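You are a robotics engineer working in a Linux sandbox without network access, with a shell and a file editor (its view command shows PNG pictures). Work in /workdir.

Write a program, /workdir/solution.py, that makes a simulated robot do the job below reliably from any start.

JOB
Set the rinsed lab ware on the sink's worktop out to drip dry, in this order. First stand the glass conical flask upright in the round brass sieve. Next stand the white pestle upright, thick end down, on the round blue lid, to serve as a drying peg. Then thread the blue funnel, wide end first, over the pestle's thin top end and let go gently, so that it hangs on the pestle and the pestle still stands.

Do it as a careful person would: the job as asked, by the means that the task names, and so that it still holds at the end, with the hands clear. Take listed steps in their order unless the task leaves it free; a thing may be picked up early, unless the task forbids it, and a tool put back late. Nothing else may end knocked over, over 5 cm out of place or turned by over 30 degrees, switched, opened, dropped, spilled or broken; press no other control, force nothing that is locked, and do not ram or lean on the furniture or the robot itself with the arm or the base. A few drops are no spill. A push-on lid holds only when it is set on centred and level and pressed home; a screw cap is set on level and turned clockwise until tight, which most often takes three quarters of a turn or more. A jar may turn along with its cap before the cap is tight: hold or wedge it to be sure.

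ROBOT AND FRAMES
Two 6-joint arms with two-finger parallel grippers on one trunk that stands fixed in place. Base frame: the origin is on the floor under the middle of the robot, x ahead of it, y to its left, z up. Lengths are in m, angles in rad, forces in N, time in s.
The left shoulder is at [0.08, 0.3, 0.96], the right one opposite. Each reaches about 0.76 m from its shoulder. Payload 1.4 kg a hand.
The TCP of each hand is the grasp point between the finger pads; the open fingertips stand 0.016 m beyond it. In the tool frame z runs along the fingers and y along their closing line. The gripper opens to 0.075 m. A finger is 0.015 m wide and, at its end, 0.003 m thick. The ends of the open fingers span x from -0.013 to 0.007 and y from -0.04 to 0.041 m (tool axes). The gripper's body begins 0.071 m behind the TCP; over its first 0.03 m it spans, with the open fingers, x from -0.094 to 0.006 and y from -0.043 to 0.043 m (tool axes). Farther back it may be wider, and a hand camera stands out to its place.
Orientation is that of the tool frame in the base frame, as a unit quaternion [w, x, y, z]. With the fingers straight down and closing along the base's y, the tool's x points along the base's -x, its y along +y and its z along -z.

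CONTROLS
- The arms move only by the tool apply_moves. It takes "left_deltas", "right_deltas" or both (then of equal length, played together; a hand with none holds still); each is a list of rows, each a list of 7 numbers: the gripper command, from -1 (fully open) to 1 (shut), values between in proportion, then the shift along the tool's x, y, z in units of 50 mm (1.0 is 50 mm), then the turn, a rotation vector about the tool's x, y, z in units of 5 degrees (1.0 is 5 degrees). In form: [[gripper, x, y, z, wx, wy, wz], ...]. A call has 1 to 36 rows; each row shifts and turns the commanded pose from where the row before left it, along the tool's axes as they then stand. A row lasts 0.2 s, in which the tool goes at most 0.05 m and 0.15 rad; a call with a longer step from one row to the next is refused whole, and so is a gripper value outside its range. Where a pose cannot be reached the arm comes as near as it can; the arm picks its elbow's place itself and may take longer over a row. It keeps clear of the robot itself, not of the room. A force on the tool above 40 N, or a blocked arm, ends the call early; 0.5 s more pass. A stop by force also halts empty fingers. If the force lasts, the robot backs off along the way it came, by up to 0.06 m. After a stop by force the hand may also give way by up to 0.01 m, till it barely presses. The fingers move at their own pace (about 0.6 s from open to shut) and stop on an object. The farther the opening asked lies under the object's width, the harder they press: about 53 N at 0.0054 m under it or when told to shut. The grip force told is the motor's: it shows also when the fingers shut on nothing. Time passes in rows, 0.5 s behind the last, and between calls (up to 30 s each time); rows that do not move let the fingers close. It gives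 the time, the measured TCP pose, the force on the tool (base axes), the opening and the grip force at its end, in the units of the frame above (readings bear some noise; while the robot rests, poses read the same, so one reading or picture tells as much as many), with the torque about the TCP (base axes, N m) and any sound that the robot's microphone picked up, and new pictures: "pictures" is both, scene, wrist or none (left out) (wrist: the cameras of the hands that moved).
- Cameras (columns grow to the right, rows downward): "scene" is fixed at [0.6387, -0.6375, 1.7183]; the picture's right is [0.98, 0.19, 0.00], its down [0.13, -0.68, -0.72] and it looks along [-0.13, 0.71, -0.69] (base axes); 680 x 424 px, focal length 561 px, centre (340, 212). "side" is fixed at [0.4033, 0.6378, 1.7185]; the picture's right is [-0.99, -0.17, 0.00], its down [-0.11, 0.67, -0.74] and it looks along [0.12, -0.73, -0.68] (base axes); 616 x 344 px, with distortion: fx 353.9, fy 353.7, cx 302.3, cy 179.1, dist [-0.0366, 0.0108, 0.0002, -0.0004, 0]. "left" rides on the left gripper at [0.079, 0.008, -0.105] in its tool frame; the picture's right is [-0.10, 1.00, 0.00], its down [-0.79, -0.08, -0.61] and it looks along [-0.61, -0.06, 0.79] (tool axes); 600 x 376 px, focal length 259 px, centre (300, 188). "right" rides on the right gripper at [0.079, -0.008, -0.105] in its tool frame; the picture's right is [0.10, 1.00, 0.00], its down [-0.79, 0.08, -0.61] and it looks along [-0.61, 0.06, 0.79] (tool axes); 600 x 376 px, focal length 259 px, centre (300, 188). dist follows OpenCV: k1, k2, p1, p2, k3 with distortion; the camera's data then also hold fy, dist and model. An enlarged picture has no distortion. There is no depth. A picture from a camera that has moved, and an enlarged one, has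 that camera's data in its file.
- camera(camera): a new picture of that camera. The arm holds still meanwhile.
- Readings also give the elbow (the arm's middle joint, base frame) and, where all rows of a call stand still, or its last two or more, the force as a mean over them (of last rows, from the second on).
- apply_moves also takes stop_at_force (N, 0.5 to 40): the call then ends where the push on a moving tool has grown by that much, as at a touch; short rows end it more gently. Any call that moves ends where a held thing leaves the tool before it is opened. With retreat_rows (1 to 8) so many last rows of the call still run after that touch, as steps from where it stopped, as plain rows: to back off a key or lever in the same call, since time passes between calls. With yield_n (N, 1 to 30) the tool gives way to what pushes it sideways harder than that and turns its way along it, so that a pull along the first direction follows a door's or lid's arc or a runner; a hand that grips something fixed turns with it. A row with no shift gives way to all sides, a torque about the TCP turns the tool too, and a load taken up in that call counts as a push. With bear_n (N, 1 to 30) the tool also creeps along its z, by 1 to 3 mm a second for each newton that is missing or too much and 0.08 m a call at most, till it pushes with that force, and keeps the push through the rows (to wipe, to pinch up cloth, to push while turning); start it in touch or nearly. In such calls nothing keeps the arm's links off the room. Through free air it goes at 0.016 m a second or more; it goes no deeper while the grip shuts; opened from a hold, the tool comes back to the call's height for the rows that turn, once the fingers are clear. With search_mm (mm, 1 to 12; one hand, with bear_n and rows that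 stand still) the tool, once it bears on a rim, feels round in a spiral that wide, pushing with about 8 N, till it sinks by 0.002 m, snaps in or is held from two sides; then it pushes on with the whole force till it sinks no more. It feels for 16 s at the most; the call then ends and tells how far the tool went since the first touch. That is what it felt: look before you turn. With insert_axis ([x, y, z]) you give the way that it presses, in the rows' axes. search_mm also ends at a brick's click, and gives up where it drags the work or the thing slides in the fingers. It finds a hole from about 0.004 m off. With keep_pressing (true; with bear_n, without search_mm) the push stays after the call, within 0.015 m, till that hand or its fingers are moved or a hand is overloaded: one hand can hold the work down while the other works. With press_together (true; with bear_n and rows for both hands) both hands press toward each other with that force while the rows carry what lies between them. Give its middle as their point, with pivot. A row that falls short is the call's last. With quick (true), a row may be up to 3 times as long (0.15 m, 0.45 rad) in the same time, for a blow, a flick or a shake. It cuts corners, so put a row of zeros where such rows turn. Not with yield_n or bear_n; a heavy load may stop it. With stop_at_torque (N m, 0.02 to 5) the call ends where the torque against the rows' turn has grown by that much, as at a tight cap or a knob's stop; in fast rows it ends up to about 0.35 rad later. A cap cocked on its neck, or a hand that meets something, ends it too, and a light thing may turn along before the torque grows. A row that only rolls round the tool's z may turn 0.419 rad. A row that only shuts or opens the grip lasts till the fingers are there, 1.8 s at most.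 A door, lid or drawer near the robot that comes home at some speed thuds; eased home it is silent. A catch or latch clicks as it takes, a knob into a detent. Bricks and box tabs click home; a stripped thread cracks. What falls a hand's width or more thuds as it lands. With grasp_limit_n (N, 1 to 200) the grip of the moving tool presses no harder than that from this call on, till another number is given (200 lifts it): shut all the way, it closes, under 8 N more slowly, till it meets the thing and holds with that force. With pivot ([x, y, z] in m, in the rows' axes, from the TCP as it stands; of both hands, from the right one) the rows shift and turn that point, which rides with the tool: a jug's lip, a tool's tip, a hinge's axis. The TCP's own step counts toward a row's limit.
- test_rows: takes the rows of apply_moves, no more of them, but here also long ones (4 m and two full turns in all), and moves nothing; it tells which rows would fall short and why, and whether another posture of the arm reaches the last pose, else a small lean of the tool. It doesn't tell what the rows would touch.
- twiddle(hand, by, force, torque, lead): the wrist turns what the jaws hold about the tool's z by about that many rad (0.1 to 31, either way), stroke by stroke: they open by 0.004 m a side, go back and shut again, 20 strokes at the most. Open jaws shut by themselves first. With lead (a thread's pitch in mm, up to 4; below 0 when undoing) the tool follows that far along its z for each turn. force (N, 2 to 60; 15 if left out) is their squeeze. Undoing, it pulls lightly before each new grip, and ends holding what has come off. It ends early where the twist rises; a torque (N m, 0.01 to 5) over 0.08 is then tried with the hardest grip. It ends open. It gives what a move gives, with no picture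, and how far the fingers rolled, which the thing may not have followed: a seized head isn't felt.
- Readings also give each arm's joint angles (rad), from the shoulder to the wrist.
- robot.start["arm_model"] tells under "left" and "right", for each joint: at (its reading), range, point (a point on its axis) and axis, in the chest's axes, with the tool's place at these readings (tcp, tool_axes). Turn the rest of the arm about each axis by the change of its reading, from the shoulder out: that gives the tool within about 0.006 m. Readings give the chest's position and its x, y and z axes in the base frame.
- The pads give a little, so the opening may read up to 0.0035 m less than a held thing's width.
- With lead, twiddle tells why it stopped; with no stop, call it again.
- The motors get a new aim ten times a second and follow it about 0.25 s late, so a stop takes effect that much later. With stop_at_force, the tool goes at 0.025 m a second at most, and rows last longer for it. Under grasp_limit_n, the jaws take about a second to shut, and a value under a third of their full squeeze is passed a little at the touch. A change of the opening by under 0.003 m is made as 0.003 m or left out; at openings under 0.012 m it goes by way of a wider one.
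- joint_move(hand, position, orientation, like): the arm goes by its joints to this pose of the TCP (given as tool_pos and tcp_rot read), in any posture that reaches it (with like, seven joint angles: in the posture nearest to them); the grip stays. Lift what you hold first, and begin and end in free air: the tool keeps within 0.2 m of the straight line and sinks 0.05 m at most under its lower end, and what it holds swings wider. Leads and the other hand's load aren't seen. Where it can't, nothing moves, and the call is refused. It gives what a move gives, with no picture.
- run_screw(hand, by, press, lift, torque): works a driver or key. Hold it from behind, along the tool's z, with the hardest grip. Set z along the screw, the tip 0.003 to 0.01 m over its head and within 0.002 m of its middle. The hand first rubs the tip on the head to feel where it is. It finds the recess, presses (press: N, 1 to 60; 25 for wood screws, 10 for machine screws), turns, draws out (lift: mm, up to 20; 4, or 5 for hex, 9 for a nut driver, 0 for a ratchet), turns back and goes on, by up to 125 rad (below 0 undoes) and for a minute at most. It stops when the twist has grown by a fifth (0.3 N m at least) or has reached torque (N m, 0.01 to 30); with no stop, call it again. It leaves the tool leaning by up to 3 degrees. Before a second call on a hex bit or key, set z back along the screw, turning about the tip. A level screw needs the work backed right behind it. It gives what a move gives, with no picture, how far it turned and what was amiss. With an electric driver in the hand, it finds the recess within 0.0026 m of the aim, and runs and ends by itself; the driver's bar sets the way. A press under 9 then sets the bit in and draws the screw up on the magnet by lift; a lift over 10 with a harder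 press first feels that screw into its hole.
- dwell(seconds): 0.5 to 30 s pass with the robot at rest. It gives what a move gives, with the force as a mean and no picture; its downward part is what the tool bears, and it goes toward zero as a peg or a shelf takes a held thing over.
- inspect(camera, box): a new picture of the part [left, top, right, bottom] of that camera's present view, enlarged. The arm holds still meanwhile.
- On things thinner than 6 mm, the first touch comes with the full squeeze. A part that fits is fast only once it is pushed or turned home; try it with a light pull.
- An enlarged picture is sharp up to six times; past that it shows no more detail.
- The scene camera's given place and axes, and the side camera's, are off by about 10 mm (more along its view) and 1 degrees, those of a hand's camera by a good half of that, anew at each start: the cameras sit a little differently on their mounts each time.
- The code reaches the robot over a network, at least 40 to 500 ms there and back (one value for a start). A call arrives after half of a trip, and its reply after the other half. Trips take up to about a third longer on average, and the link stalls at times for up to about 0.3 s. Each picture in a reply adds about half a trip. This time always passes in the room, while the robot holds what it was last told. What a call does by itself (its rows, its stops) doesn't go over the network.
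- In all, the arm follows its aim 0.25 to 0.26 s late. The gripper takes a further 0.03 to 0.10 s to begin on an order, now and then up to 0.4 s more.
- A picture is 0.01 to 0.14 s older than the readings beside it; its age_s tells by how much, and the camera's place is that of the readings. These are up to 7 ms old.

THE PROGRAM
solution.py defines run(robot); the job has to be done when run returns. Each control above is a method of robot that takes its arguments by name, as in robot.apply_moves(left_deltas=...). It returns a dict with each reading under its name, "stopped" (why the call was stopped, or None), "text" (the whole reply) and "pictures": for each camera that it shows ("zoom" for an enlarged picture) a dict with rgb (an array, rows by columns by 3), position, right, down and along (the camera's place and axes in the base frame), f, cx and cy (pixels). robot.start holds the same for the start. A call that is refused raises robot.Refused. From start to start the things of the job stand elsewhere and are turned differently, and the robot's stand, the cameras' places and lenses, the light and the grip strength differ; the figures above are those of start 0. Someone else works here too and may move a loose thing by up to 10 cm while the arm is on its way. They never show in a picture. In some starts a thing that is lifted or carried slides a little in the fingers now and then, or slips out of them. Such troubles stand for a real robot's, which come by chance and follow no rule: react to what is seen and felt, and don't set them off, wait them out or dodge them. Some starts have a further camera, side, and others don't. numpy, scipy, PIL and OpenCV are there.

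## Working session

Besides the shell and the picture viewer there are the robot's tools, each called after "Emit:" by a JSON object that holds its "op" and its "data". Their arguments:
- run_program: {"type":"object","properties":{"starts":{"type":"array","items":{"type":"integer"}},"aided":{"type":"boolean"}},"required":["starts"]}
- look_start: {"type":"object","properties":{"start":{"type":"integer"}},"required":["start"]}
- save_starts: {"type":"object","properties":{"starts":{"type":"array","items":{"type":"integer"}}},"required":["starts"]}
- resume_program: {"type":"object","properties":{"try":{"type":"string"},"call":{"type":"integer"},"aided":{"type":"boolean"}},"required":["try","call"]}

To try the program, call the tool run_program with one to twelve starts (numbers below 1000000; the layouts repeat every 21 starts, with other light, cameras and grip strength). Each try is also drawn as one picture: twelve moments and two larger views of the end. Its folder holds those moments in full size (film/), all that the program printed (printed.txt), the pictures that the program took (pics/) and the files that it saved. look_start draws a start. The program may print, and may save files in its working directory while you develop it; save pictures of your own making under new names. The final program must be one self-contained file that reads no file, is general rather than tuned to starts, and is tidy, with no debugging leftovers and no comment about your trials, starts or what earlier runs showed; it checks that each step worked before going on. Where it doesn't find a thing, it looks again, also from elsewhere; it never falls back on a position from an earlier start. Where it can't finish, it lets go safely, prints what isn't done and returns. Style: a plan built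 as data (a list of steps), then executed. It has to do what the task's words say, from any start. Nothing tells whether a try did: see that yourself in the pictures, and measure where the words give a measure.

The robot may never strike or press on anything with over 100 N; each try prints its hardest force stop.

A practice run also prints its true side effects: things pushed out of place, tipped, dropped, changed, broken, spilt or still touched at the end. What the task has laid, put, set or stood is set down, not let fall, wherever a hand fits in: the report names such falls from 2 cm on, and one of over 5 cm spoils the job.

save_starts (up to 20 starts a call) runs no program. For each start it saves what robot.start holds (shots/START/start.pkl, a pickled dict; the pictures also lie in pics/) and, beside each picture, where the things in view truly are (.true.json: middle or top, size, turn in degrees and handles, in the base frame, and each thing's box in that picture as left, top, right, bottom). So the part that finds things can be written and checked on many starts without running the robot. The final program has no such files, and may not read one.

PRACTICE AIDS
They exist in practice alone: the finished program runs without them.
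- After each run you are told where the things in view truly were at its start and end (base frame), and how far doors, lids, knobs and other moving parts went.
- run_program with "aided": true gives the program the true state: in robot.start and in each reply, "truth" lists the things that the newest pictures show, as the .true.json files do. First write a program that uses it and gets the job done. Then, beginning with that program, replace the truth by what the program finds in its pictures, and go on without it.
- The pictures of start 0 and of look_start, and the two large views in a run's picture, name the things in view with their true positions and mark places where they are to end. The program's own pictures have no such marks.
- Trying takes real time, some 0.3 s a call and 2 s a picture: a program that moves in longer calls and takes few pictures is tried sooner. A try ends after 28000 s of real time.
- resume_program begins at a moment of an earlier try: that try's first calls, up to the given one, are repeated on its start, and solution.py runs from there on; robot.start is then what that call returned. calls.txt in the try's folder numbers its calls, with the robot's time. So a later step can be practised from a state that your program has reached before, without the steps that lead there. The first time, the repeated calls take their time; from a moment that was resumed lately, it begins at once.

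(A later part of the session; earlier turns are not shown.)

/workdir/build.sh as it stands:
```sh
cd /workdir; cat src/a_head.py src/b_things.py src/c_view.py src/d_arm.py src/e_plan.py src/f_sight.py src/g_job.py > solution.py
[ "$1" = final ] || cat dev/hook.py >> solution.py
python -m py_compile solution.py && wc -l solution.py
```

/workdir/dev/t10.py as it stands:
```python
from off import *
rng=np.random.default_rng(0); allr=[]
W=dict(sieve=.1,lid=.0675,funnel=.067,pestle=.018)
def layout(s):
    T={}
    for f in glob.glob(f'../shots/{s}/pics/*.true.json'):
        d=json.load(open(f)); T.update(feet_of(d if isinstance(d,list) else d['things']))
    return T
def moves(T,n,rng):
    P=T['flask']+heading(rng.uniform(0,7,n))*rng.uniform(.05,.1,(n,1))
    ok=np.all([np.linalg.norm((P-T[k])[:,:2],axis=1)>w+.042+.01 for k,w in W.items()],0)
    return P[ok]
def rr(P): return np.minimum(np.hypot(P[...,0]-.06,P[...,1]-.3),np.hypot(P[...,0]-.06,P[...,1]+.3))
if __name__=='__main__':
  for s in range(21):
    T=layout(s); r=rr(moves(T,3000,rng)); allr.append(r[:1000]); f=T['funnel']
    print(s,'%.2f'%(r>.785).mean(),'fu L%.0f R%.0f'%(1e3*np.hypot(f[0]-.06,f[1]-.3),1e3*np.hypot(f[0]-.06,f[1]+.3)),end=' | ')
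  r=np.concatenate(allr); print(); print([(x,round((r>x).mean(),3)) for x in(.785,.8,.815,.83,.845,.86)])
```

```bash
cd /workdir; cat src/a_head.py src/e_plan.py; cat dev/hook.py
```

```text
"""Set the rinsed lab ware out to drip dry: flask in the sieve, pestle on the lid, funnel on the pestle."""
import collections
import copy
import functools
import itertools

import cv2
import numpy as np
from scipy.ndimage import gaussian_filter1d, grey_dilation
from scipy.spatial.transform import Rotation

WORKTOP = 0.91
UP = np.array([0.0, 0.0, 1.0])
SEEN = 0.03  # the evidence from which a thing counts as seen in a picture

# The things are solids of revolution. Lengths in mm, profiles as (radius, height) from the axis round to the axis.
#   profile: the outer shape       rings: profile corners that show as whole circles (glass)
#   bulk: what to keep clear of    floor: the height at which another thing rests on it
#   grip: heights to take it at, the best first    room: how far off its middle a thing may be set
#   shallow: how far beyond the TCP its axis may lie in a grasp    mass: in g
#   squeeze: how far under its width the fingers are told to close
SHAPES = {
    "flask": dict(profile=[(0, 0), (41, 3), (15.9, 109), (15.9, 142), (17.7, 144.3), (0, 144.3)],
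                  rings=(1, 4), grip=(116, 124, 132), shallow=14, squeeze=3.5, mass=220, faintest=0.28, band=1.2),
    "pestle": dict(profile=[(0, 0), (9.5, 0), (15.5, 4.5), (17.7, 11), (17.3, 18), (12, 40), (10, 52), (9, 116),
                            (6.5, 120), (0, 120)],
                   grip=(80, 94, 108), shallow=10, squeeze=4, mass=200, floor=47.5, faintest=0.4),
    "funnel": dict(profile=[(0, 0), (57.5, 0), (57.5, 6), (8.1, 72), (5.9, 125), (0, 125)], grip=(88, 100, 112),
                   shallow=10, squeeze=20, mass=100,
                   bulk=[(0, 0), (77, 0), (77, 4), (57.5, 6), (8.1, 72), (5.9, 125), (0, 125)]),
    "sieve": dict(profile=[(0, 0), (100, 0), (100, 50), (0, 50)], floor=10, room=30,
                  bulk=[(0, 0), (100, 0), (100, 50), (97, 50), (97, 10), (0, 10)]),
    "lid": dict(profile=[(0, 0), (67.5, 0), (67.5, 12), (0, 12)], floor=3, room=15,
                bulk=[(0, 0), (67.5, 0), (67.5, 12), (65, 12), (65, 3), (0, 3)]),
}


def unit(v):
    return v / np.maximum(np.linalg.norm(v, axis=-1, keepdims=True), 1e-12)


def turn(rotvec):
    return Rotation.from_rotvec(rotvec).as_matrix()


def rotvec_of(R):
    return Rotation.from_matrix(R).as_rotvec()


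def swing(a, b):
    """The smallest rotation that takes direction a to direction b."""
    axis = np.cross(a, b)
    return turn(unit(axis) * np.arctan2(np.linalg.norm(axis), np.dot(a, b)))


def heading(angle):
    return np.stack([np.cos(angle), np.sin(angle), np.zeros_like(angle)], -1)


def tool_axes(yaw, pitch, roll=0.0):
    """The tool's axes, pointing along yaw and down by pitch, with the closing line rolled out of the level."""
    yaw, pitch, roll = np.broadcast_arrays(np.asarray(yaw, float), pitch, roll)
    z = heading(yaw) * np.cos(pitch)[..., None] - UP * np.sin(pitch)[..., None]
    level = heading(yaw + np.pi / 2)
    y = level * np.cos(roll)[..., None] + np.cross(z, level) * np.sin(roll)[..., None]
    return np.stack([np.cross(y, z), y, z], -1)


def grid(*axes):
    return np.stack(np.meshgrid(*axes, indexing="ij"), -1).reshape(-1, len(axes))


def span(half, step):
    n = int(round(half / step))
    return np.arange(-n, n + 1) * step


class Trouble(Exception):
    """A step did not go as meant."""
    weight = 2


class Change(Trouble):
    """A thing is no longer where the move was planned for."""
    weight = 1


class DeadEnd(Trouble):
    """There is no way on from how things are seen to stand."""
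    weight = 7


class Body:
    """A rigid frame: place p and axes R."""

    def __init__(self, p, R=None):
        self.p = np.array(p, float)
        self.R = np.eye(3) if R is None else np.array(R, float)

    def __matmul__(self, other):
        return Body(self.p + self.R @ other.p, self.R @ other.R)

    def inverse(self):
        return Body(-self.R.T @ self.p, self.R.T)

    def place(self, points):
        return points @ self.R.T + self.p

    def put(self, other):
        self.p, self.R = other.p.copy(), other.R.copy()

    def shifted(self, by):
        return Body(self.p + by, self.R)

    def moved(self, twist):
        """A copy, shifted by twist[:3] and turned about its origin by twist[3:]."""
        twin = copy.copy(self)
        twin.p, twin.R = self.p + twist[:3], turn(twist[3:]) @ self.R
        return twin

    def twist_to(self, other):
        return np.r_[other.p - self.p, rotvec_of(other.R @ self.R.T)]


STAND_OFF = 0.065
LIFT = 0.025
SKIM = 1.8  # a load passes so many times nearer over worktop and dishes than past other things
NEAR_ENOUGH = 0.745  # from this distance, an arm can take a thing with ease
DETOUR = 25  # the cost of setting a thing down on the way
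IMPOSSIBLE = 1000
YAWS = np.radians([0, -10, 10, -20, 20, -32, 32, -45, 45])
PITCHES = np.radians([-12, -8, -4, 0, 4, 8, 14, 20, 26, 33, 41, 50])

# A stroke's side, the hand's pitch, roll and yaw, its height to spare, the first push's angle, the distance to end at.
STROKE_LIMITS = np.array([(-1, -0.5, 0.0, -0.3, 0.008, 0.4, NEAR_ENOUGH), (1, 0.1, 1.4, 0.6, 0.07, 1.0, 0.77)])

# A way to set a thing down: where its foot goes, where the fingers point, and from how high it comes.
Way = collections.namedtuple("Way", "cost foot yaw rise")


def clearance(arm, p, R, gap, things, load=None, other=None, skim=1.0):
    """For tool poses: the arm's slack, the room round arm and load, and how far they stray off the working ground.

    The room is the least distance to things, worktop and other arm; that to worktop and dishes counts skim times.
    """
    slack, middles, radii = arm.balls(p, R, gap, load)
    hand, girth = middles[..., :-arm.LINK_BALLS, :], radii[:-arm.LINK_BALLS]
    room = skim * ((hand[..., 2] - girth).min(-1) - WORKTOP + 0.004)
    for thing in things:
        room = np.minimum(room, (skim if thing.room else 1) * (thing.distance(middles) - radii).min(-1))
    if other:
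        _, theirs, _ = other.balls(other.p, other.R, other.gap)
        apart = np.linalg.norm(middles[..., ::5, None, :] - theirs[::6], axis=-1)
        room = np.minimum(room, apart.min((-1, -2)) - 0.09)
    stray = ((hand[..., ::3, :] @ arm.COMPASS.T + girth[::3, None]).max(-2) - arm.ground).max(-1)
    return slack, room, stray


def unease(slack, room, stray):
    """The cost of being near the arm's limits, near an obstacle, or out where anything may stand."""
    lack = np.maximum(-0.014 - slack, 0.003 - room)
    return (np.maximum(0.015 - slack, 0) / 0.01) ** 2 + (np.minimum(slack, 0) / 0.0015) ** 2 \
        + (np.maximum(0.028 - room, 0) / 0.008) ** 2 + (np.maximum(stray - 0.08, 0) / 0.012) ** 2 \
        + IMPOSSIBLE * (lack > 0) * (1 + 100 * lack)


def improve(judge, tries, scale):
    """The cheapest of the tries, bettered by a random search in steps of about scale."""
    rng, best = np.random.default_rng(0), tries[:0]
    for shrink in (1, 0.7, 0.5, 0.35, 0.25, 0.15, 0):
        tries = np.concatenate([best, tries])
        best = tries[np.argsort(judge(tries))[:4]]
        tries = np.repeat(best, 15, 0)
        tries += shrink * scale * rng.normal(size=tries.shape) * rng.integers(2, size=tries.shape)
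    return best[0]


def route(arm, goal, things, other):
    """A clear way for the arm and its load to the goal, low where it carries something."""
    load = (arm.inverse() @ arm.held).place(arm.held.skin()) if arm.held else None
    a, b = arm.to_polar(arm), arm.to_polar(goal)
    blend = np.array([np.interp(np.linspace(0, 4, 45), np.arange(5), row) for row in np.eye(5)]).T

    def poses(vias):
        ends = np.ones((len(vias), 1, 1))
        return arm.from_polar(blend @ np.concatenate([ends * a, vias, ends * b], 1))

    def judge(vias):
        p, R = poses(vias)
        slack, room, stray = clearance(arm, p, R, arm.gap, things, load, other, SKIM if arm.held else 1)
        slack[:, [0, 1, -2, -1]], room[:, [0, -1]] = 1, 1
        steps = np.linalg.norm(np.diff(p, axis=1), axis=-1) + 0.1 * np.linalg.norm(np.diff(R, axis=1), axis=(-1, -2))
        worry = unease(slack + 0.002, room, stray)
        height = (p[:, 1:] + R[:, 1:] @ load.mean(0))[..., 2] - WORKTOP if arm.held else np.zeros_like(steps)
        cost = (steps * (1 + 10 * height + worry[:, 1:])).sum(1) + 0.02 * worry.max(1) + 6 * height.max(1)
        return cost, worry.max(1)

    straight = a + (b - a) * np.array([[0.25], [0.5], [0.75]])
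    best, rng = straight[None], np.random.default_rng(0)
    if judge(best)[1][0] > 1:
        scale = np.array([0.12, 0.06, 0.05, 0.1, 0.0 if arm.held else 0.15, 0.0])
        vias = a + (b - a) * np.sort(rng.uniform(-0.4, 1.4, (240, 3, 1)).clip(0, 1), axis=1)
        vias[..., 0] += rng.normal(0, 0.12, (240, 1))
        vias[..., 1] -= rng.uniform(0, 0.2, (240, 1)) * rng.uniform(0, 1, (240, 3))
        vias[..., 2] = np.maximum(vias[..., 2], 1.0 + 0.25 * rng.uniform(0, 1, (240, 1)) ** (2 if arm.held else 1))
        best = np.concatenate([best, vias])
        for shrink in (1, 0.3) if arm.held else (1,):
            best = improve(lambda tries: judge(tries)[0], best, shrink * scale)[None]
        if judge(best)[1][0] >= IMPOSSIBLE:
            raise Trouble(f"no clear way for the {arm.name} arm")
    p, R = poses(best)
    return [Body(*pose) for pose in zip(p[0, 1:-1], R[0, 1:-1])] + [goal]


def drawn_back(p, R, by):
    """Tool poses drawn back off a thing: along the fingers but never downward, and dipping where they were level."""
    x, y, z = np.moveaxis(R, -1, 0)
    dip = np.maximum(z[..., 2:] + 0.2, 0) * by / STAND_OFF
    return (p - by * unit(z - UP * np.maximum(z[..., 2:], 0)),
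            np.stack([x * np.cos(dip) - z * np.sin(dip), y, z * np.cos(dip) + x * np.sin(dip)], -1))


def grip_pose(foot, yaw, grasp):
    """Tool poses on an upright thing; a grasp is (pitch, height on the thing, its axis' depth beyond the TCP)."""
    R = tool_axes(yaw, grasp[..., 0])
    return foot + grasp[..., 1:2] * UP - grasp[..., 2:3] * R[..., 2], R


def visit_cost(arm, p, R, rise, things, spare=0):
    """The cost of coming to tool poses with an open hand and of leaving them upward by rise, or the reverse."""
    places, axes = zip((p + rise * UP, R), *(drawn_back(p, R, by) for by in np.linspace(0, STAND_OFF, 4)))
    slack, room, stray = clearance(arm, np.array(places), np.array(axes), arm.FULL_GAP, things)
    return unease(slack.min(0) - spare, room.min(0), stray.max(0))


def pick_costs(arm, thing, foot, things):
    """The possible grasps of a thing that stands at foot, each with its best yaw and its cost."""
    grasps = grid(PITCHES, thing.grips, np.linspace(-0.002, thing.shallow, 4))
    pitch, height, depth = grasps.T
    yaws = arm.bearing(foot) + YAWS
    costs = visit_cost(arm, *grip_pose(foot, yaws, grasps[:, None]), LIFT, things) + (YAWS / 0.5) ** 2
    total = costs.min(1) + ((pitch - 0.35) / 0.3) ** 2 + (height - thing.grips[0]) / 0.012 \
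        + ((depth + 0.002) / 0.006) ** 2 + 5 * (depth / thing.shallow) ** 4 + 4 * arm.distance(foot)
    best = np.arange(0, len(grasps), 4) + total.reshape(-1, 4).argmin(1)
    best = best[total[best] < IMPOSSIBLE]
    return grasps[best], yaws[costs[best].argmin(1)], total[best]


def held_grasp(arm):
    """The grasp in which the arm really has its load."""
    axis, fingers, reach = arm.held.axis, arm.R[:, 2], arm.p - arm.held.p
    height, back = np.linalg.lstsq(np.c_[axis, fingers], reach, rcond=None)[0]
    return np.array([np.arcsin(-fingers @ axis), height, -back])


def dangles(arm):
    """Whether the arm has a load that hangs by its very top."""
    return bool(arm.held) and held_grasp(arm)[1] > arm.held.height - 0.005


def upright_pose(arm, foot, yaw):
    """The tool's pose, pointing along yaw, at which its load stands upright at foot."""
    spin = swing(arm.held.axis, UP)
    fingers = spin @ arm.R[:, 2]
    spin = turn((yaw - np.arctan2(fingers[1], fingers[0])) * UP) @ spin
    return Body(foot + spin @ (arm.p - arm.held.p), spin @ arm.R)


def place_costs(arm, grasps, feet, rise, things):
    """For each grasp and foot: the best yaw to set the thing down with, and its cost."""
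    yaws = arm.bearing(feet)[:, None] + YAWS
    p, R = grip_pose(feet[:, None], yaws, grasps[:, None, None])
    cost = visit_cost(arm, p, R, rise, things, arm.LADEN) + (YAWS / 0.5) ** 2
    return yaws[np.arange(len(feet)), cost.argmin(2)], cost.min(2)


def seats(arm, support):
    """Feet for a thing on a support, their costs, and how far it has to rise to clear the support's top."""
    ring = heading(arm.bearing(support.p) + np.radians([180, 120, 240, 60, 300]))
    offsets = np.vstack([np.zeros(3), support.room / 2 * ring, support.room * ring][:3 if support.room else 1])
    cost = (np.linalg.norm(offsets, axis=1) / 0.015) ** 2
    return support.at(support.floor) + offsets, cost, support.height - support.floor + 0.016


def strokes(arm, hook, held, thing, things, choices):
    """Costs and tool poses of drawing a thing nearer with the rim of a hook, which has the pose held in the hand.

    The hand turns so that the rim stands out beyond the fingers. It comes down beside the thing, and pushes it
    sideways and ever more towards the arm as the rim gets behind it. The rim has to touch it low, lest it tip.
    """
    side, pitch, roll, yaw, spare, first, end = np.clip(choices, *STROKE_LIMITS).T
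    side, bearing = np.sign(side), arm.bearing(thing.p)
    R = tool_axes(bearing + side * yaw, pitch, -side * roll)
    hand, load = arm.hand_balls(0.015), held.place(hook.skin())
    high = spare - np.minimum((R[:, 2] @ hand[:, :3].T - hand[:, 3]).min(1), (R[:, 2] @ load.T).min(1) + 0.005)
    behind = np.minimum(first[:, None] + 0.15 * np.arange(6), 1.0)
    push, drift = (heading(bearing + side[:, None] * (np.pi / 2 + behind - lag)) for lag in (0, 0.12))
    drift = np.cumsum(drift, 1) - drift[:, :1]
    drift *= ((end - arm.distance(thing.p)) / (drift[:, -1] @ heading(bearing)))[:, None, None]
    rim = held.place(hook.width * heading(span(np.pi, 0.15)) + 0.006 * UP) @ np.swapaxes(R, -1, -2)
    touch = rim[:, None] + thing.radius(high[:, None] + rim[..., 2])[:, None, :, None] * push[:, :, None]
    touch = np.take_along_axis(touch, (touch @ push[..., None]).argmax(2)[..., None], 2)[:, :, 0]
    R, at_thing = R[:, None], thing.p - touch * [1, 1, 0] + high[:, None, None] * UP
    off = -side[:, None, None] * heading(bearing + np.pi / 2) * [[0.03], [0.018]] + [0.08 * UP, 0 * UP]
    p = at_thing + drift
    p = np.concatenate([p[:, :1] + off, p, p[:, -1:] + off[:, ::-1]], 1)
    slack, room, stray = clearance(arm, p, R, 0.015, things, load)
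    snag = clearance(arm, at_thing, R, 0.015, [thing], load[hook.skin()[:, 2] > 0.04])[1]
    passing = [other.offset(thing.p + drift) - other.width - thing.width for other in things]
    room = np.hstack([room, snag + 0.002, *passing])
    cost = unease(slack[:, 2:-2].min(1) - arm.LADEN, room.min(1), stray.max(1)) \
        + 2 * roll ** 2 + ((1 - first) / 0.2) ** 2 + ((end - NEAR_ENOUGH) / 0.012) ** 2 \
        + (np.maximum(high + touch[..., 2].max(1) - 0.05, 0) / 0.014) ** 2
    return cost, p, R


def best_stroke(*setting):
    """The best choice for strokes in this setting."""
    tries = np.random.default_rng(0).uniform(*STROKE_LIMITS, (600, 7))
    return improve(lambda choices: strokes(*setting, choices)[0], tries, np.ptp(STROKE_LIMITS, axis=0) / 5)[None]


def held_pose(grasp):
    """The pose in the tool frame of a thing in this grasp."""
    return Body(*grip_pose(np.zeros(3), 0.0, grasp)).inverse()


# ---------------- development hook ----------------
import pickle, time, traceback
FULL={'flask':'conical flask','sieve':'test sieve','pestle':'porcelain pestle','lid':'quicklime tub lid','funnel':'funnel'}
HALF={'flask':.0725,'sieve':.025,'pestle':.06,'lid':.006,'funnel':.0625}
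np.set_printoptions(precision=1,suppress=True,linewidth=200)
DEV=dict(n=0,truth={},tilt={},calls=[],out=None,pics=0,job=None,rows=[],draw=True,t=0)
def say(*a): print('%3d'%DEV['n'],*a,file=DEV['out'],flush=True)
class Spy:
    def __init__(s,r): s.r=r; s.start=r.start; s.Refused=r.Refused; s.take(r.start)
    def take(s,r):
        DEV['t']=r.get('clock',DEV['t'])
        for t in r.get('truth',[]):
            for k,n in FULL.items():
                if t['name']==n and 'centre' in t:
                    p=np.array(t['centre'])
                    if k=='funnel': p-=0.01*heading(np.radians(t.get('yaw',0)))
                    j=DEV['job']
                    if j and k in DEV['truth'] and not any(a.held is j.things[k] for a in j.arms) and np.linalg.norm(p-DEV['truth'][k])>.0035:
                        say('  TRUE MOVE',k,(p-DEV['truth'][k])*1000,'tilt',t.get('tilt'),'to',p*1000,'hands',[int(1000*np.linalg.norm(a.p-DEV['truth'][k])) for a in j.arms])
                    DEV['truth'][k]=p; DEV['tilt'][k]=t.get('tilt')
    def __getattr__(s,name):
        def f(**k):
            r=getattr(s.r,name)(**k); DEV['n']+=1; s.take(r); DEV['pics']+=len(r.get('pictures') or ())
            DEV['calls'].append((name,k,dict(r,pictures={c:dict(p,rgb=None) for c,p in (r.get('pictures') or {}).items()})))
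            if r.get('stopped') or 'sound' in r: say('  STOP',r.get('stopped'),r.get('sound'))
            return r
        return f
def wrap(cls,name,before=None,after=None):
    f=getattr(cls,name)
    def g(s,*a,**k):
        if before: before(s,*a,**k)
        try: r=f(s,*a,**k)
        except Trouble as e:
            if not getattr(e,'told',0): e.told=1; say('  TROUBLE',e)
            raise
        if after: after(s,r,*a,**k)
        return r
    setattr(cls,name,g)
EV=[]
def rel(j,a,b):
    T=DEV['truth']
    return (a.at(HALF[a.name])-b.at(HALF[b.name])-T[a.name]+T[b.name])*1000 if a.name in T and b.name in T else ''
def after_look(S,votes,things,cams):
    j=DEV['job']; o=[]
    for v in dict.fromkeys(e[0] for e in EV):
        o.append(v.camera.name[:2]+':'+','.join('%s%d'%(t.name[:2],100*e) for w,t,e in EV if w is v and e))
        if DEV['draw']:
            im=v.image.astype(np.uint8)[...,::-1].copy()
            for th in S.known:
                P,T,_=v.outline(th,S.besides(th),120)
                uv,n,ok=v.project(P,T)
                for u in uv[ok]: cv2.circle(im,tuple(np.round(u*16).astype(int)),12,(0,0,255),-1,cv2.LINE_AA,4)
            cv2.putText(im,'%d %s'%(v.n,o[-1]),(4,14),0,.5,(0,255,255),1); cv2.imwrite('o%03d.jpg'%v.n,im,[1,80])
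    EV.clear(); th=things[0] if len(things)<3 else None; x=''
    if th and len(S.known)>1:
        ref=things[1] if len(things)>1 else S.things['lid' if th.name!='lid' and S.things['lid'] in S.known else 'sieve']
        if ref is not th: x='%s err%s sd%s tilt%.1f/%s'%(th.name,rel(j,th,ref),np.sqrt(np.diag(S.between(th,ref))[:3])*1000,th.tilt,DEV['tilt'].get(th.name))
        if len(things)>1: x+=' at%s'%((th.p-ref.at(ref.floor))*1000)
    if cams and cams[-1].rig in j.arms:
        a=cams[-1].rig; x+=' arm%s%s'%(np.round((a.p-a.read.p)*1000),np.degrees(rotvec_of(a.read.R.T@a.R)))
        DEV['rows'].append((DEV['n'],a.name,a.read.p,a.read.R,a.p,a.R,a.held and a.held.name,a.lead,{k:(t.at(HALF[k]),DEV['truth'].get(k)) for k,t in S.things.items() if t in S.known}))
    say(' '.join(o),x)
wrap(Sight,'update',after=lambda s,r,v,t:EV.append((v,t,r)))
wrap(Sight,'view',after=lambda s,r,*a:r and setattr(r,'n',DEV['n']))
wrap(Sight,'look',after=after_look)
wrap(Sight,'find',before=lambda s,t,c,r:say('FIND',[x.name for x in t],r))
wrap(Sight,'confirm',after=lambda s,r,t,f:say('  confirm',t.name,r,f*1000,'true',DEV['truth'].get(t.name,0)*1000))
wrap(Job,'wake',before=lambda s:DEV.update(job=s))
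wrap(Job,'choose',after=lambda s,r,t,u,arms:say('PICK' if len(arms)>1 else 'again',t.name,r[0].name,'r%.3f'%np.hypot(*(t.p-r[0].base)[:2]),'pitch%.0f'%np.degrees(r[1][0]),r[1][1:]*1000,'yaw%.0f'%np.degrees(r[2]-r[0].bearing(t.p))))
wrap(Job,'place',before=lambda s,a,w,u=None,st=0:say('PLACE',a.held.name,u and u.name,'gap%.1f'%(a.gap*1000),held_grasp(a)*[57.3,1000,1000],'cost%.0f'%w.cost))
_strokes=strokes
def strokes(arm,hook,held,thing,things,ch):
    c,p,R=_strokes(arm,hook,held,thing,things,ch)
    if arm.held and len(ch)==1: say('stroke',arm.name,'r%.0f cost%.0f'%(1e3*arm.distance(thing.p),c[0]),np.clip(ch[0],*STROKE_LIMITS)*[1,57,57,57,1e3,57,1e3],'z%.0f'%(1e3*p[0,2,2]),'shift',(p[0,-1]-p[0,0])*1e3)
    return c,p,R
wrap(Job,'let_go',before=lambda s,a:say('LET GO'))
for _n in('check','travel','search','pick','perch','withdraw','draw_nearer'): wrap(Job,_n)
wrap(Arm,'slide',after=lambda s,r,g,*a,**k:say('   slide miss',s.twist_to(g)*[1e3,1e3,1e3,57,57,57],'lead',s.lead*[1e3,1e3,1e3,57,57,57]))
_run=run
def run(robot):
    DEV['out']=open('out.txt','w'); t0=time.time()
    spy=Spy(robot)
    if 'NOSIDE' in globals(): spy.start=dict(spy.start,pictures={k:v for k,v in spy.start['pictures'].items() if k!='side'})
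    if 'RESUME' in globals():
        spy.start=pickle.load(open('/workdir/runs/%s/log.pkl'%RESUME[0],'rb'))['start']; init=Job.__init__
        def resumed(s,r):
            init(s,r)
            for a in s.arms: a.note(robot.start); a.aim=Body(*RESUME[1][a.name]); a.sighted=a.read
        Job.__init__=resumed
    try: _run(spy)
    except Exception: say(traceback.format_exc()); print(traceback.format_exc()[-600:])
    finally:
        say('END sim %.0f real %.0f cpu %.0f pics %d'%(DEV['t'],time.time()-t0,time.process_time(),DEV['pics']))
        pickle.dump(dict(start=spy.start,calls=DEV['calls'],rows=DEV['rows']),open('log.pkl','wb'))
def _told(s,r,step):
    if isinstance(step,Put) and not r:
        a,b=s.things[step.thing],s.things[step.target]
        if b.offset(a.p)<.06 and not any(x.held for x in s.arms): say('NOT DONE',step.thing,'tilt%.1f/%.1f'%(a.tilt,b.tilt),a.p*1e3,b.p*1e3,a in s.sight.known)
wrap(Job,'is_done',after=_told)
```

```bash
cd /workdir/dev; export OMP_NUM_THREADS=1; nproc; cat h3.py | head -80; (timeout 500 python h3.py 'range(21)' far 2 > /tmp/far.txt 2>&1 &) ; (timeout 500 python h3.py 'range(21)' funnel 2 > /tmp/funnel.txt 2>&1 &); timeout 500 python h3.py 'range(21)' pestle 2 > /tmp/pestle.txt 2>&1; sleep 20; tail -n 8 /tmp/far.txt /tmp/funnel.txt /tmp/pestle.txt
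```

```text
1
# kinematic rollout of the whole Job with perfect sight: heights carried, distance to the bottle
from t10 import *
from multiprocessing import Pool
def bottle(T):
    d=T['sieve']-T['funnel']; a=np.arctan2(d[1],d[0])
    return T['sieve']+(np.array([0,-.545,0]) if T['sieve'][0]>.66 else np.array([.39,-.39,0]))
def sim(arg):
    s,p,*nm=arg; nm=nm[0] if nm else 'flask'; T=layout(s); b=bottle(T)
    J=Job(Fake(pickle.load(open(f'../shots/{s}/start.pkl','rb'))))
    for k,t in J.things.items(): t.p=T[k].copy(); J.homes[t]=t.p.copy(); J.sight.known.append(t)
    J.sight.find=lambda *a:None; J.search()
    if p is not None: J.things[nm].p=p.copy()
    R=dict(b=9,o=[],h={},c=9); t0=time.time()
    def follow(a,poses,speed,lead=None):
        for q in poses:
            q=a.within_reach(q); before=a.inverse(); a.put(q); a.read=a.aim=Body(q.p,q.R)
            if a.held: a.held.put(a@before@a.held); R['h'][a.held.name]=max(R['h'].get(a.held.name,0),a.held.p[2]-WORKTOP)
            load=(a.inverse()@a.held).place(a.held.skin()) if a.held else None
            _,m,r=a.balls(a.p,a.R,a.gap,load); d=np.hypot(np.hypot(*(m-b)[:,:2].T).clip(.05)-.05,(m[:,2]-1.18).clip(0))-r
            R['b']=min(R['b'],d.min())
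    Arm.follow=follow
    def set_gap(a,g):
        if g==0 and a.gap>.05: a.gap=2*min(J.things.values(),key=lambda t:np.linalg.norm(t.at(.11)-a.p)+9*bool(t.room)).radius(a.p[2]-WORKTOP)
        else: a.gap=max(a.gap,g)
        a.grip=1-2*g/.075
    Arm.set_gap=set_gap
    J.sight.calibrate=lambda c:None; J.check=lambda *a:None
    def confirm(t,f): J.sight.known.append(t); R['o'].append('HOOK'); return True
    J.sight.confirm=confirm
    def find(things,c,r): J.sight.known.extend(things)
    J.sight.find=find
    pl=J.place
    def place(a,w,u=None,*k):
        if not u: R['o'].append('aside '+a.held.name[:2])
        t=a.held; pl(a,w,u,*k); t.put(Body(w.foot))
    J.place=place
    global PATIENCE
    import off; off.PATIENCE=20
    import io,contextlib; f=io.StringIO()
    with contextlib.redirect_stdout(f): todo=J.execute(PLAN)
    return s,None if p is None else (nm,np.round(p[:2],3).tolist()),int(R['b']*1e3),{k[:2]:int(v*1e3) for k,v in R['h'].items()},R['o'],set(f.getvalue().split('\n'))-{''},len(todo),int(time.time()-t0)
if __name__=='__main__':
    rng=np.random.default_rng(1); jobs=[]; mode=sys.argv[2]
    for s in eval(sys.argv[1]):
        if mode=='0': jobs.append((s,None)); continue
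        if mode in W:
            T=layout(s); WW=dict(W,flask=.042); P=T[mode]+heading(rng.uniform(0,7,200))*rng.uniform(.05,.1,(200,1))
            n=heading(np.array(-np.pi/4 if T['sieve'][0]>.66 else 0.)); edge=min(T[k]@n-w for k,w in WW.items())
            ok=np.all([np.linalg.norm((P-T[k])[:,:2],axis=1)>w+W[mode]+.01 for k,w in WW.items() if k!=mode],0)&(P@n-W[mode]>edge-.02)
            jobs+=[(s,p,mode) for p in P[ok][:int(sys.argv[3])]]; continue
        T=layout(s); P=moves(T,400,rng); P=P[np.linalg.norm(P-bottle(T),axis=1)>.115]
        if mode=='far': P=P[rr(P)>.785]
        if mode=='near': P=P[np.argsort(np.linalg.norm(P-bottle(T),axis=1))][::12]
        jobs+=[(s,p) for p in P[:int(sys.argv[3])]]
    with Pool(2) as pool: res=pool.map(sim,jobs,1)
    for r in res:
        if '-v' in sys.argv or r[2]<25 or r[5] or r[6]: print(*r)
    print(len(res),'bottle<0:',sum(r[2]<0 for r in res),'<25:',sum(r[2]<25 for r in res),'failed',sum(r[6]>0 for r in res),'time',np.mean([r[7] for r in res]))
    for k in('fl','pe','fu'): print(k,np.percentile([r[3].get(k,0) for r in res],[0,50,90,100]))
==> /tmp/far.txt <==

==> /tmp/funnel.txt <==

==> /tmp/pestle.txt <==
```

```bash
pkill -f h3.py; cd /workdir; sh build.sh
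```

```text
1500 solution.py
```

Emit:
{"op": "run_program", "data": {"starts": [124,103,208,19,40,61,12,20], "aided": true}}

```text
start 124: the program ran to its end; ended at 523 s after 403 calls; force stops 0; side effects: none; picture: runs/047_start124/film.png
truly, at the start (base frame, m): conical flask middle [0.784, 0.025, 0.982], turned 75.0 degrees; test sieve middle [0.57, 0.193, 0.937], turned -97.0 degrees; porcelain pestle middle [0.777, -0.129, 0.97], turned -123.0 degrees; quicklime tub lid middle [0.573, -0.03, 0.916], turned -180.0 degrees; funnel middle [0.661, -0.227, 0.972], turned -172.0 degrees
truly, at the end (base frame, m): conical flask middle [0.557, 0.195, 0.994], turned 87.0 degrees; test sieve middle [0.57, 0.193, 0.937], turned -97.0 degrees; porcelain pestle middle [0.575, -0.03, 0.974], turned -99.0 degrees; quicklime tub lid middle [0.573, -0.03, 0.916], turned 180.0 degrees; funnel middle [0.566, -0.035, 1.025], turned -150.0 degrees
truly, parts that move: lime remover bottle trigger turns from 0 (shut) to 20 (open) degrees: -0 at the start, -0 to -0 on the way, -0 at the end
the fingers fall short of the flask

start 103: the program ran to its end; ended at 681 s after 602 calls; force stops 0; side effects: none; picture: runs/047_start103/film.png
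truly, at the start (base frame, m): conical flask middle [0.784, 0.025, 0.982], turned 75.0 degrees; test sieve middle [0.57, 0.193, 0.937], turned -97.0 degrees; porcelain pestle middle [0.777, -0.129, 0.97], turned -123.0 degrees; quicklime tub lid middle [0.573, -0.03, 0.916], turned -180.0 degrees; funnel middle [0.661, -0.227, 0.972], turned -172.0 degrees
truly, at the end (base frame, m): conical flask middle [0.559, 0.202, 0.994], turned 73.0 degrees; test sieve middle [0.57, 0.193, 0.937], turned -97.0 degrees; porcelain pestle middle [0.575, -0.03, 0.974], turned -103.0 degrees; quicklime tub lid middle [0.573, -0.03, 0.916], turned 180.0 degrees; funnel middle [0.566, -0.035, 1.025], turned -153.0 degrees
truly, parts that move: lime remover bottle trigger turns from 0 (shut) to 20 (open) degrees: -0 at the start, -0 to -0 on the way, -0 at the end
the fingers fall short of the flask
the funnel has moved
the pestle cannot be taken to where it is needed
the funnel is in the way of the pestle: setting it aside
the right arm stopped: stopped in row 5 (right hand): the held thing left the tool; the commanded pose is now the measured one
the right arm stopped: stopped in row 11 (right hand): the held thing left the tool; the commanded pose is now the measured one
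the right arm stopped: stopped in row 11 (right hand): the held thing left the tool; the commanded pose is now the measured one

start 208: the program ran to its end; ended at 487 s after 399 calls; force stops 0; side effects: none; picture: runs/047_start208/film.png
truly, at the start (base frame, m): conical flask middle [0.784, 0.025, 0.982], turned 75.0 degrees; test sieve middle [0.57, 0.193, 0.937], turned -97.0 degrees; porcelain pestle middle [0.777, -0.129, 0.97], turned -123.0 degrees; quicklime tub lid middle [0.573, -0.03, 0.916], turned -180.0 degrees; funnel middle [0.661, -0.227, 0.972], turned -172.0 degrees
truly, at the end (base frame, m): conical flask middle [0.554, 0.196, 0.994], turned 82.0 degrees; test sieve middle [0.568, 0.195, 0.937], turned -98.0 degrees; porcelain pestle middle [0.574, -0.031, 0.974], turned -97.0 degrees; quicklime tub lid middle [0.573, -0.03, 0.916], turned -180.0 degrees; funnel middle [0.566, -0.036, 1.025], turned -150.0 degrees
truly, parts that move: lime remover bottle trigger turns from 0 (shut) to 20 (open) degrees: -0 at the start, -0 to -0 on the way, -0 at the end
the fingers fall short of the flask

start 19: the program ran to its end; ended at 470 s after 413 calls; force stops 0; side effects: none; picture: runs/047_start19/film.png
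truly, at the start (base frame, m): conical flask middle [0.784, 0.025, 0.982], turned 75.0 degrees; test sieve middle [0.57, 0.193, 0.937], turned -97.0 degrees; porcelain pestle middle [0.777, -0.129, 0.97], turned -123.0 degrees; quicklime tub lid middle [0.573, -0.03, 0.916], turned -180.0 degrees; funnel middle [0.661, -0.227, 0.972], turned -172.0 degrees
truly, at the end (base frame, m): conical flask middle [0.559, 0.198, 0.994], turned 61.0 degrees; test sieve middle [0.57, 0.193, 0.937], turned -97.0 degrees; porcelain pestle middle [0.574, -0.029, 0.974], turned -99.0 degrees; quicklime tub lid middle [0.573, -0.03, 0.916], turned -180.0 degrees; funnel middle [0.566, -0.035, 1.025], turned -142.0 degrees
truly, parts that move: lime remover bottle trigger turns from 0 (shut) to 20 (open) degrees: -0 at the start, -0 to -0 on the way, -0 at the end
the fingers fall short of the flask
the pestle has slid in the fingers

start 40: the program ran to its end; ended at 267 s after 196 calls; force stops 0; side effects: funnel is still touched; picture: runs/047_start40/film.png
truly, at the start (base frame, m): conical flask middle [0.784, 0.025, 0.982], turned 75.0 degrees; test sieve middle [0.57, 0.193, 0.937], turned -97.0 degrees; porcelain pestle middle [0.777, -0.129, 0.97], turned -123.0 degrees; quicklime tub lid middle [0.573, -0.03, 0.916], turned -180.0 degrees; funnel middle [0.661, -0.227, 0.972], turned -172.0 degrees
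truly, at the end (base frame, m): conical flask middle [0.718, 0.037, 0.982], turned 64.0 degrees; test sieve middle [0.569, 0.194, 0.937], turned -97.0 degrees; porcelain pestle middle [0.777, -0.129, 0.97], turned -122.0 degrees; quicklime tub lid middle [0.573, -0.03, 0.916], turned -180.0 degrees; funnel middle [0.748, -0.043, 1.1], turned -96.0 degrees; lime remover bottle middle [0.954, -0.21, 1.045], turned -180.0 degrees; lime remover bottle trigger middle [0.99, -0.21, 1.135], turned to -0.0 degrees (shut 0.0, open 20.0)
truly, parts that move: lime remover bottle trigger turns from 0 (shut) to 20 (open) degrees: -0 at the start, -0 to -0 on the way, -0 at the end
the fingers fall short of the flask
the right arm stopped: stopped in row 5 (right hand): the held thing left the tool; the commanded pose is now the measured one
no place within reach for the funnel
no place within reach for the funnel
no place within reach for the funnel
no place within reach for the funnel
no place within reach for the funnel
no place within reach for the funnel
no place within reach for the funnel
no place within reach for the funnel
Not done: stand the flask upright in the sieve
Not done: stand the pestle upright on the lid
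Not done: hang the funnel on the pestle

start 61: the program ran to its end; ended at 502 s after 429 calls; force stops 0; side effects: none; picture: runs/047_start61/film.png
truly, at the start (base frame, m): conical flask middle [0.784, 0.025, 0.982], turned 75.0 degrees; test sieve middle [0.57, 0.193, 0.937], turned -97.0 degrees; porcelain pestle middle [0.777, -0.129, 0.97], turned -123.0 degrees; quicklime tub lid middle [0.573, -0.03, 0.916], turned -180.0 degrees; funnel middle [0.661, -0.227, 0.972], turned -172.0 degrees
truly, at the end (base frame, m): conical flask middle [0.557, 0.196, 0.994], turned 82.0 degrees; test sieve middle [0.57, 0.193, 0.937], turned -97.0 degrees; porcelain pestle middle [0.575, -0.029, 0.974], turned -97.0 degrees; quicklime tub lid middle [0.574, -0.03, 0.916], turned -180.0 degrees; funnel middle [0.567, -0.035, 1.025], turned -149.0 degrees
truly, parts that move: lime remover bottle trigger turns from 0 (shut) to 20 (open) degrees: -0 at the start, -0 to -0 on the way, -0 at the end
the fingers fall short of the flask
the pestle has slid in the fingers

start 12: the program ran to its end; ended at 460 s after 377 calls; force stops 0; side effects: none; picture: runs/047_start12/film.png
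truly, at the start (base frame, m): conical flask middle [0.828, -0.218, 0.982], turned 117.0 degrees; test sieve middle [0.76, 0.094, 0.935], turned 89.0 degrees; porcelain pestle middle [0.599, -0.257, 0.97], turned -158.0 degrees; quicklime tub lid middle [0.541, -0.05, 0.916], turned -33.0 degrees; funnel middle [0.467, -0.197, 0.972], turned 135.0 degrees
truly, at the end (base frame, m): conical flask middle [0.746, 0.1, 0.992], turned 162.0 degrees; test sieve middle [0.76, 0.094, 0.935], turned 89.0 degrees; porcelain pestle middle [0.543, -0.05, 0.974], turned -144.0 degrees; quicklime tub lid middle [0.542, -0.05, 0.916], turned -33.0 degrees; funnel middle [0.535, -0.045, 1.025], turned 149.0 degrees
truly, parts that move: lime remover bottle trigger turns from 0 (shut) to 20 (open) degrees: -0 at the start, -0 to -0 on the way, -0 at the end
the right arm stopped: stopped in row 5 (right hand): the held thing left the tool; the commanded pose is now the measured one

start 20: the program ran to its end; ended at 222 s after 257 calls; force stops 0; side effects: none; picture: runs/047_start20/film.png
truly, at the start (base frame, m): conical flask middle [0.805, 0.15, 0.982], turned 113.0 degrees; test sieve middle [0.749, 0.352, 0.937], turned -127.0 degrees; porcelain pestle middle [0.517, -0.054, 0.97], turned -177.0 degrees; quicklime tub lid middle [0.546, 0.256, 0.916], turned 131.0 degrees; funnel middle [0.448, 0.058, 0.972], turned -23.0 degrees; lime remover bottle middle [0.682, -0.181, 1.045], turned 135.0 degrees; lime remover bottle trigger middle [0.708, -0.207, 1.135], turned to -0.0 degrees (shut 0.0, open 20.0); cupboard door middle [0.493, 0.3, 0.515], turned to 0.0 degrees (shut 0.0, open 94.0)
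truly, at the end (base frame, m): conical flask middle [0.734, 0.352, 0.994], turned 129.0 degrees; test sieve middle [0.749, 0.352, 0.937], turned -127.0 degrees; porcelain pestle middle [0.547, 0.256, 0.974], turned -165.0 degrees; quicklime tub lid middle [0.546, 0.256, 0.916], turned 131.0 degrees; funnel middle [0.557, 0.257, 1.026], turned 5.0 degrees
truly, parts that move: lime remover bottle trigger turns from 0 (shut) to 20 (open) degrees: -0 at the start, -0 to -0 on the way, -0 at the end; cupboard door turns from 0 (shut) to 94 (open) degrees: 0 at the start, 0 to 0 on the way, 0 at the end; tap lever turns from 0 (shut) to 40 (open) degrees: -0 at the start, -0 to -0 on the way, -0 at the end
```

```bash
cd /workdir; cat dev/show.sh; find runs/047_start40 -name out.txt | head; grep -v "slide miss" $(find runs/047_start40 -name out.txt) | cut -c1-220 | tail -n 110
```

```text
# show.sh run from to
awk -v a=$2 -v b=$3 '$1>=a && $1<=b' /workdir/runs/$1/out.txt | sed -E 's/ +/ /g; s/\[ /[/g; s/ \]/]/g' | cut -c1-200
runs/047_start40/out.txt
  6 FIND ['sieve', 'funnel', 'lid', 'flask', 'pestle'] 0.65
 14 sc:si29 si:si9 ri:si29 le:si31  arm[-8. -1.  8.][ 1.4 -3.  -0.1]
 14   confirm sieve True [560. 190. 910.] true [570. 193. 937.]
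 18 sc:fu19 si:fu29 ri:fu34 le:fu31 funnel err[ 2.6 -3.3  2.2] sd[5.4 1.8 1.2] tilt0.1/0 arm[-7. -8.  8.][ 0.4 -3.1 -1.2]
 18   confirm funnel True [ 676. -234.  910.] true [ 670.9 -225.6  972. ]
 22 sc:si5,li35 si:li17 ri:li34 le:fu7,li34 lid err[ 1.1 -1.2  0.2] sd[2.9 0.8 0.7] tilt0.0/0 arm[ -7. -10.  10.][ 0.3 -2.9 -1.2]
 22   confirm lid True [576. -34. 910.] true [573. -30. 916.]
 26 sc:si5,li8,fl47 si:si5,fl42 ri:fl33 le:fl21 flask err[1.2 0.6 0.1] sd[0.7 1.7 0.6] tilt0.0/0 arm[ -7. -11.  10.][ 0.1 -3.  -1.1]
 26   confirm flask True [788.  22. 910.] true [784.  25. 982.]
 30 sc:fu7,li5,fl10,pe24 si:fu6,fl24,pe21 ri:fu14,fl15,pe5 le:fu23,fl10,pe24 pestle err[0.8 0.  0. ] sd[0.9 1.7 0.6] tilt0.0/0 arm[ -7. -11.  10.][ 0.1 -3.1 -1.1]
 30   confirm pestle True [ 780. -134.  910.] true [ 777. -129.  970.]
 30 PICK flask left r0.779 pitch-12 [132.  14.] yaw10
 34 sc:si27,fu19,li36,fl44,pe22 le:fu24,fl16,pe20  arm[-9. -7.  6.][ 0.5 -3.6 -1.5]
 37 sc:si27,fu18,li36,fl44,pe22 le:fu14,fl12,pe12  arm[-10.  -7.   6.][ 0.8 -3.5 -1.8]
 40 sc:si19,fu18,li36,fl45,pe21 le:fu11,fl10,pe19  arm[-9. -5.  5.][ 1.  -3.6 -1.8]
 43 ri:si24,fu32,li36,fl12,pe20 le:fl9,pe22  arm[-10.  -5.   7.][ 0.9 -3.4 -1.7]
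 48 sc:si-1,fl44,pe4 si:fl40,pe7 ri:fl10 le:fl10 flask err[1.1 0.6 0.2] sd[0.9 1.7 0.6] tilt0.1/0 arm[-9. -4.  8.][ 0.9 -3.4 -1.5]
 48 again flask left r0.780 pitch-12 [132.  14.] yaw10
 54 sc:fl42,pe4 le:fl15,pe14 flask err[1.1 0.5 0.1] sd[1.1 1.8 0.6] tilt0.1/0 arm[-11.  -4.   9.][ 0.6 -2.8 -1.5]
 62 sc:fl42,pe5 le:fl8,pe6 flask err[1.2 0.2 0.1] sd[1.2 1.9 0.6] tilt0.1/0 arm[-15.  -1.   9.][ 1.  -2.6 -1.6]
 62   TROUBLE the fingers fall short of the flask
 62 LET GO
 65 PICK funnel right r0.619 pitch33 [112.  -2.] yaw0
 69 le:si32,fu28,li36,fl8,pe26 ri:si29,fu34,li36,fl20,pe22  arm[-4. -2.  5.][ 1.1 -1.3  0.1]
 72 le:si33,fu31,li36,fl9,pe27 ri:si30,fu33,li36,fl20,pe21  arm[-4. -3.  6.][ 0.9 -1.   0.2]
 75 le:si32,fu31,li36,fl13,pe23 ri:si14,fu25,li22,fl22,pe18  arm[-3. -3.  6.][ 0.8 -0.9  0.4]
 78 le:si32,fu30,li36,fl7,pe28 ri:si4,fu21,li12,fl28,pe20  arm[-4. -4.  5.][ 0.7 -1.3  0.4]
 83 sc:fu20 si:fu21 le:fu30,pe14 ri:fu17,fl13,pe27 funnel err[-0.2 -2.2  1.6] sd[1.5 1.  0.5] tilt0.2/0 arm[-2. -3.  5.][ 0.5 -1.3  0.4]
 83 again funnel right r0.619 pitch33 [112.  -2.] yaw0
 88 le:fu27,pe11 ri:fu18,fl17,pe31 funnel err[-0.5 -2.3  1.6] sd[1.6 1.1 0.5] tilt0.2/0 arm[-1. -3.  5.][ 0.4 -1.1  0.3]
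 96 le:fu27,pe13 ri:fu18,fl28,pe24 funnel err[-0.9 -2.4  1.6] sd[1.7 1.3 0.5] tilt0.2/0 arm[-1. -3.  4.][ 0.3 -1.   0.4]
103 sc:fu17,pe10 le:fu26,pe18 ri:fu15,fl31,pe16 funnel err[-0.9 -2.3  1.2] sd[1.8 1.4 0.6] tilt0.7/0 arm[-1. -5.  4.][ 0.  -1.1  0.4]
103 stroke right r796 cost4 [  0.3 -20.6   8.4   7.6  13.2  46.8 751.1] z1060 shift [-53.2  27.9   0. ]
104 stroke right r796 cost4 [  0.3 -19.9  10.3   7.6  14.9  45.2 751.4] z1060 shift [-52.8  29.4   0. ]
107 le:si34,fu8,li36,fl20,pe24 ri:fu14,fl6  arm[-2. -7.  5.][-0.  -0.8 -0.2]
108   STOP stopped in row 5 (right hand): the held thing left the tool; the commanded pose is now the measured one None
108   TROUBLE the right arm stopped: stopped in row 5 (right hand): the held thing left the tool; the commanded pose is now the measured one
108 LET GO
111 FIND ['funnel'] 0.13
118 sc:fu27,li13,pe6 si:fu16 le:fu18,li10,pe20 funnel err[-0.  -1.1  1.1] sd[1.2 0.6 0.4] tilt0.1/0 arm[-4. -7.  9.][ 0.2 -3.2 -0.6]
118   confirm funnel True [ 641.7 -201.7  910. ] true [ 633.2 -192.1  972. ]
118 PICK funnel right r0.586 pitch41 [112.  -2.] yaw0
122 le:si32,fu29,li36,fl7,pe33 ri:fl3  arm[-1. -7.  6.][ 0.  -1.3 -0.1]
125 le:si31,fu29,li35,fl9,pe28 ri:fl38,pe6  arm[ 1. -7.  2.][ 0.1 -1.6  0.3]
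130 sc:fu26,li9 si:fu22,li5 le:fu30,li10,pe10 ri:fu18,fl34,pe15 funnel err[-0.1 -1.   1.1] sd[1.2 0.5 0.4] tilt0.2/0 arm[ 4. -6.  2.][ 0.4 -1.4  0.1]
130 again funnel right r0.586 pitch41 [112.  -2.] yaw0
138 sc:fu25,li6 ri:fu18,fl36,pe16 funnel err[-0.1 -1.1  1.1] sd[1.2 0.7 0.4] tilt0.2/0 arm[ 5. -5.  2.][ 0.3 -1.3  0.1]
145 le:fu27,li10,pe9 ri:fu19,li6,fl31,pe17 funnel err[ 0.2 -0.6  1.3] sd[1.3 0.7 0.4] tilt0.2/0 arm[ 2. -3.  3.][ 0.3 -1.1  0.1]
150 le:fu29,li10,pe11 ri:fu19,li5,fl34,pe14 funnel err[ 0.4 -0.6  1.3] sd[1.3 0.7 0.4] tilt0.2/0 arm[ 1. -3.  4.][ 0.3 -1.2 -0. ]
157 sc:fu17,li12,pe10 le:fu26,pe28 ri:fu17,fl37,pe2 funnel err[ 0.3 -1.2  1.2] sd[1.2 0.6 0.5] tilt1.9/2 arm[ 2. -4.  4.][ 0.5 -1.   0.1]
157 stroke right r795 cost1 [  0.5 -17.   10.2  13.1  18.2  57.  747.8] z1059 shift [-59.2  16.8   0. ]
158 stroke right r795 cost1 [  0.4 -16.6  20.   18.7  17.7  57.  745.4] z1053 shift [-62.2  17.7   0. ]
161 sc:si24,fu19,li18,fl44,pe25 ri:fu15,fl12  arm[ 0. -1.  3.][ 0.2 -0.7  0.2]
164 le:si34,fu21,li35,fl18,pe15 ri:fu17,fl9  arm[ 1. -6.  6.][-0.7 -0.1 -0.9]
165   TRUE MOVE pestle [4. 1. 1.] tilt 4 to [ 781. -128.  971.] hands [624, 189]
166   TRUE MOVE pestle [-6. -1. -1.] tilt 2 to [ 775. -129.  970.] hands [626, 180]
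167 le:si35,fu20,li36,fl10,pe25 ri:fu16  arm[ 2. -7.  8.][-0.7 -0.6 -1.1]
172 sc:fu18,fl26,pe10 si:si6,fu16,fl28 le:fu21,li5,fl19,pe19 ri:fu15 funnel err[-0.8 -6.5  9.6] sd[0.7 0.7 0.4] tilt65.4/65 at[ 65.3 -61.4 187.1] arm[-1. -6.  4.][-1.  -0.8 -0.8]
172 stroke right r796 cost1 [  0.4 -16.6  20.   18.7  17.7  57.  745.4] z1053 shift [-63.6  18.    0. ]
179   TRUE MOVE flask [-8.  1.  0.] tilt 0 to [773.  27. 982.] hands [554, 107]
182   TRUE MOVE flask [-17.   2.   0.] tilt 0 to [753.  30. 982.] hands [543, 112]
184   TRUE MOVE flask [-5.  0.  0.] tilt 0 to [747.  30. 982.] hands [527, 105]
185   TRUE MOVE flask [-13.   3.   0.] tilt 0 to [734.  33. 982.] hands [522, 108]
186   TRUE MOVE flask [-16.   4.   0.] tilt 0 to [718.  37. 982.] hands [510, 108]
196 sc:si4,fu18,li9,fl29 si:si11,fl23,pe0 ri:fl0 le:si7,fu2,li9,fl26,pe7 flask err[ 0.1 -0.5  1.1] sd[0.7 1.2 0.5] tilt0.0/0 arm[-2. -8.  9.][-0.1 -3.2 -0.7]
196   confirm flask True [733.9  41.6 909.6] true [718.  37. 982.]
196 PLACE funnel None gap14.5 [ 44.5 119.3  -3.2] cost2376
196   TROUBLE no place within reach for the funnel
196 PLACE funnel None gap14.5 [ 44.5 119.3  -3.2] cost2376
196   TROUBLE no place within reach for the funnel
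196 PLACE funnel None gap14.5 [ 44.5 119.3  -3.2] cost2376
196   TROUBLE no place within reach for the funnel
196 PLACE funnel None gap14.5 [ 44.5 119.3  -3.2] cost2376
196   TROUBLE no place within reach for the funnel
196 PLACE funnel None gap14.5 [ 44.5 119.3  -3.2] cost2376
196   TROUBLE no place within reach for the funnel
196 PLACE funnel None gap14.5 [ 44.5 119.3  -3.2] cost2376
196   TROUBLE no place within reach for the funnel
196 PLACE funnel None gap14.5 [ 44.5 119.3  -3.2] cost2376
196   TROUBLE no place within reach for the funnel
196 PLACE funnel None gap14.5 [ 44.5 119.3  -3.2] cost2376
196   TROUBLE no place within reach for the funnel
196 END sim 264 real 655 cpu 54 pics 101
```

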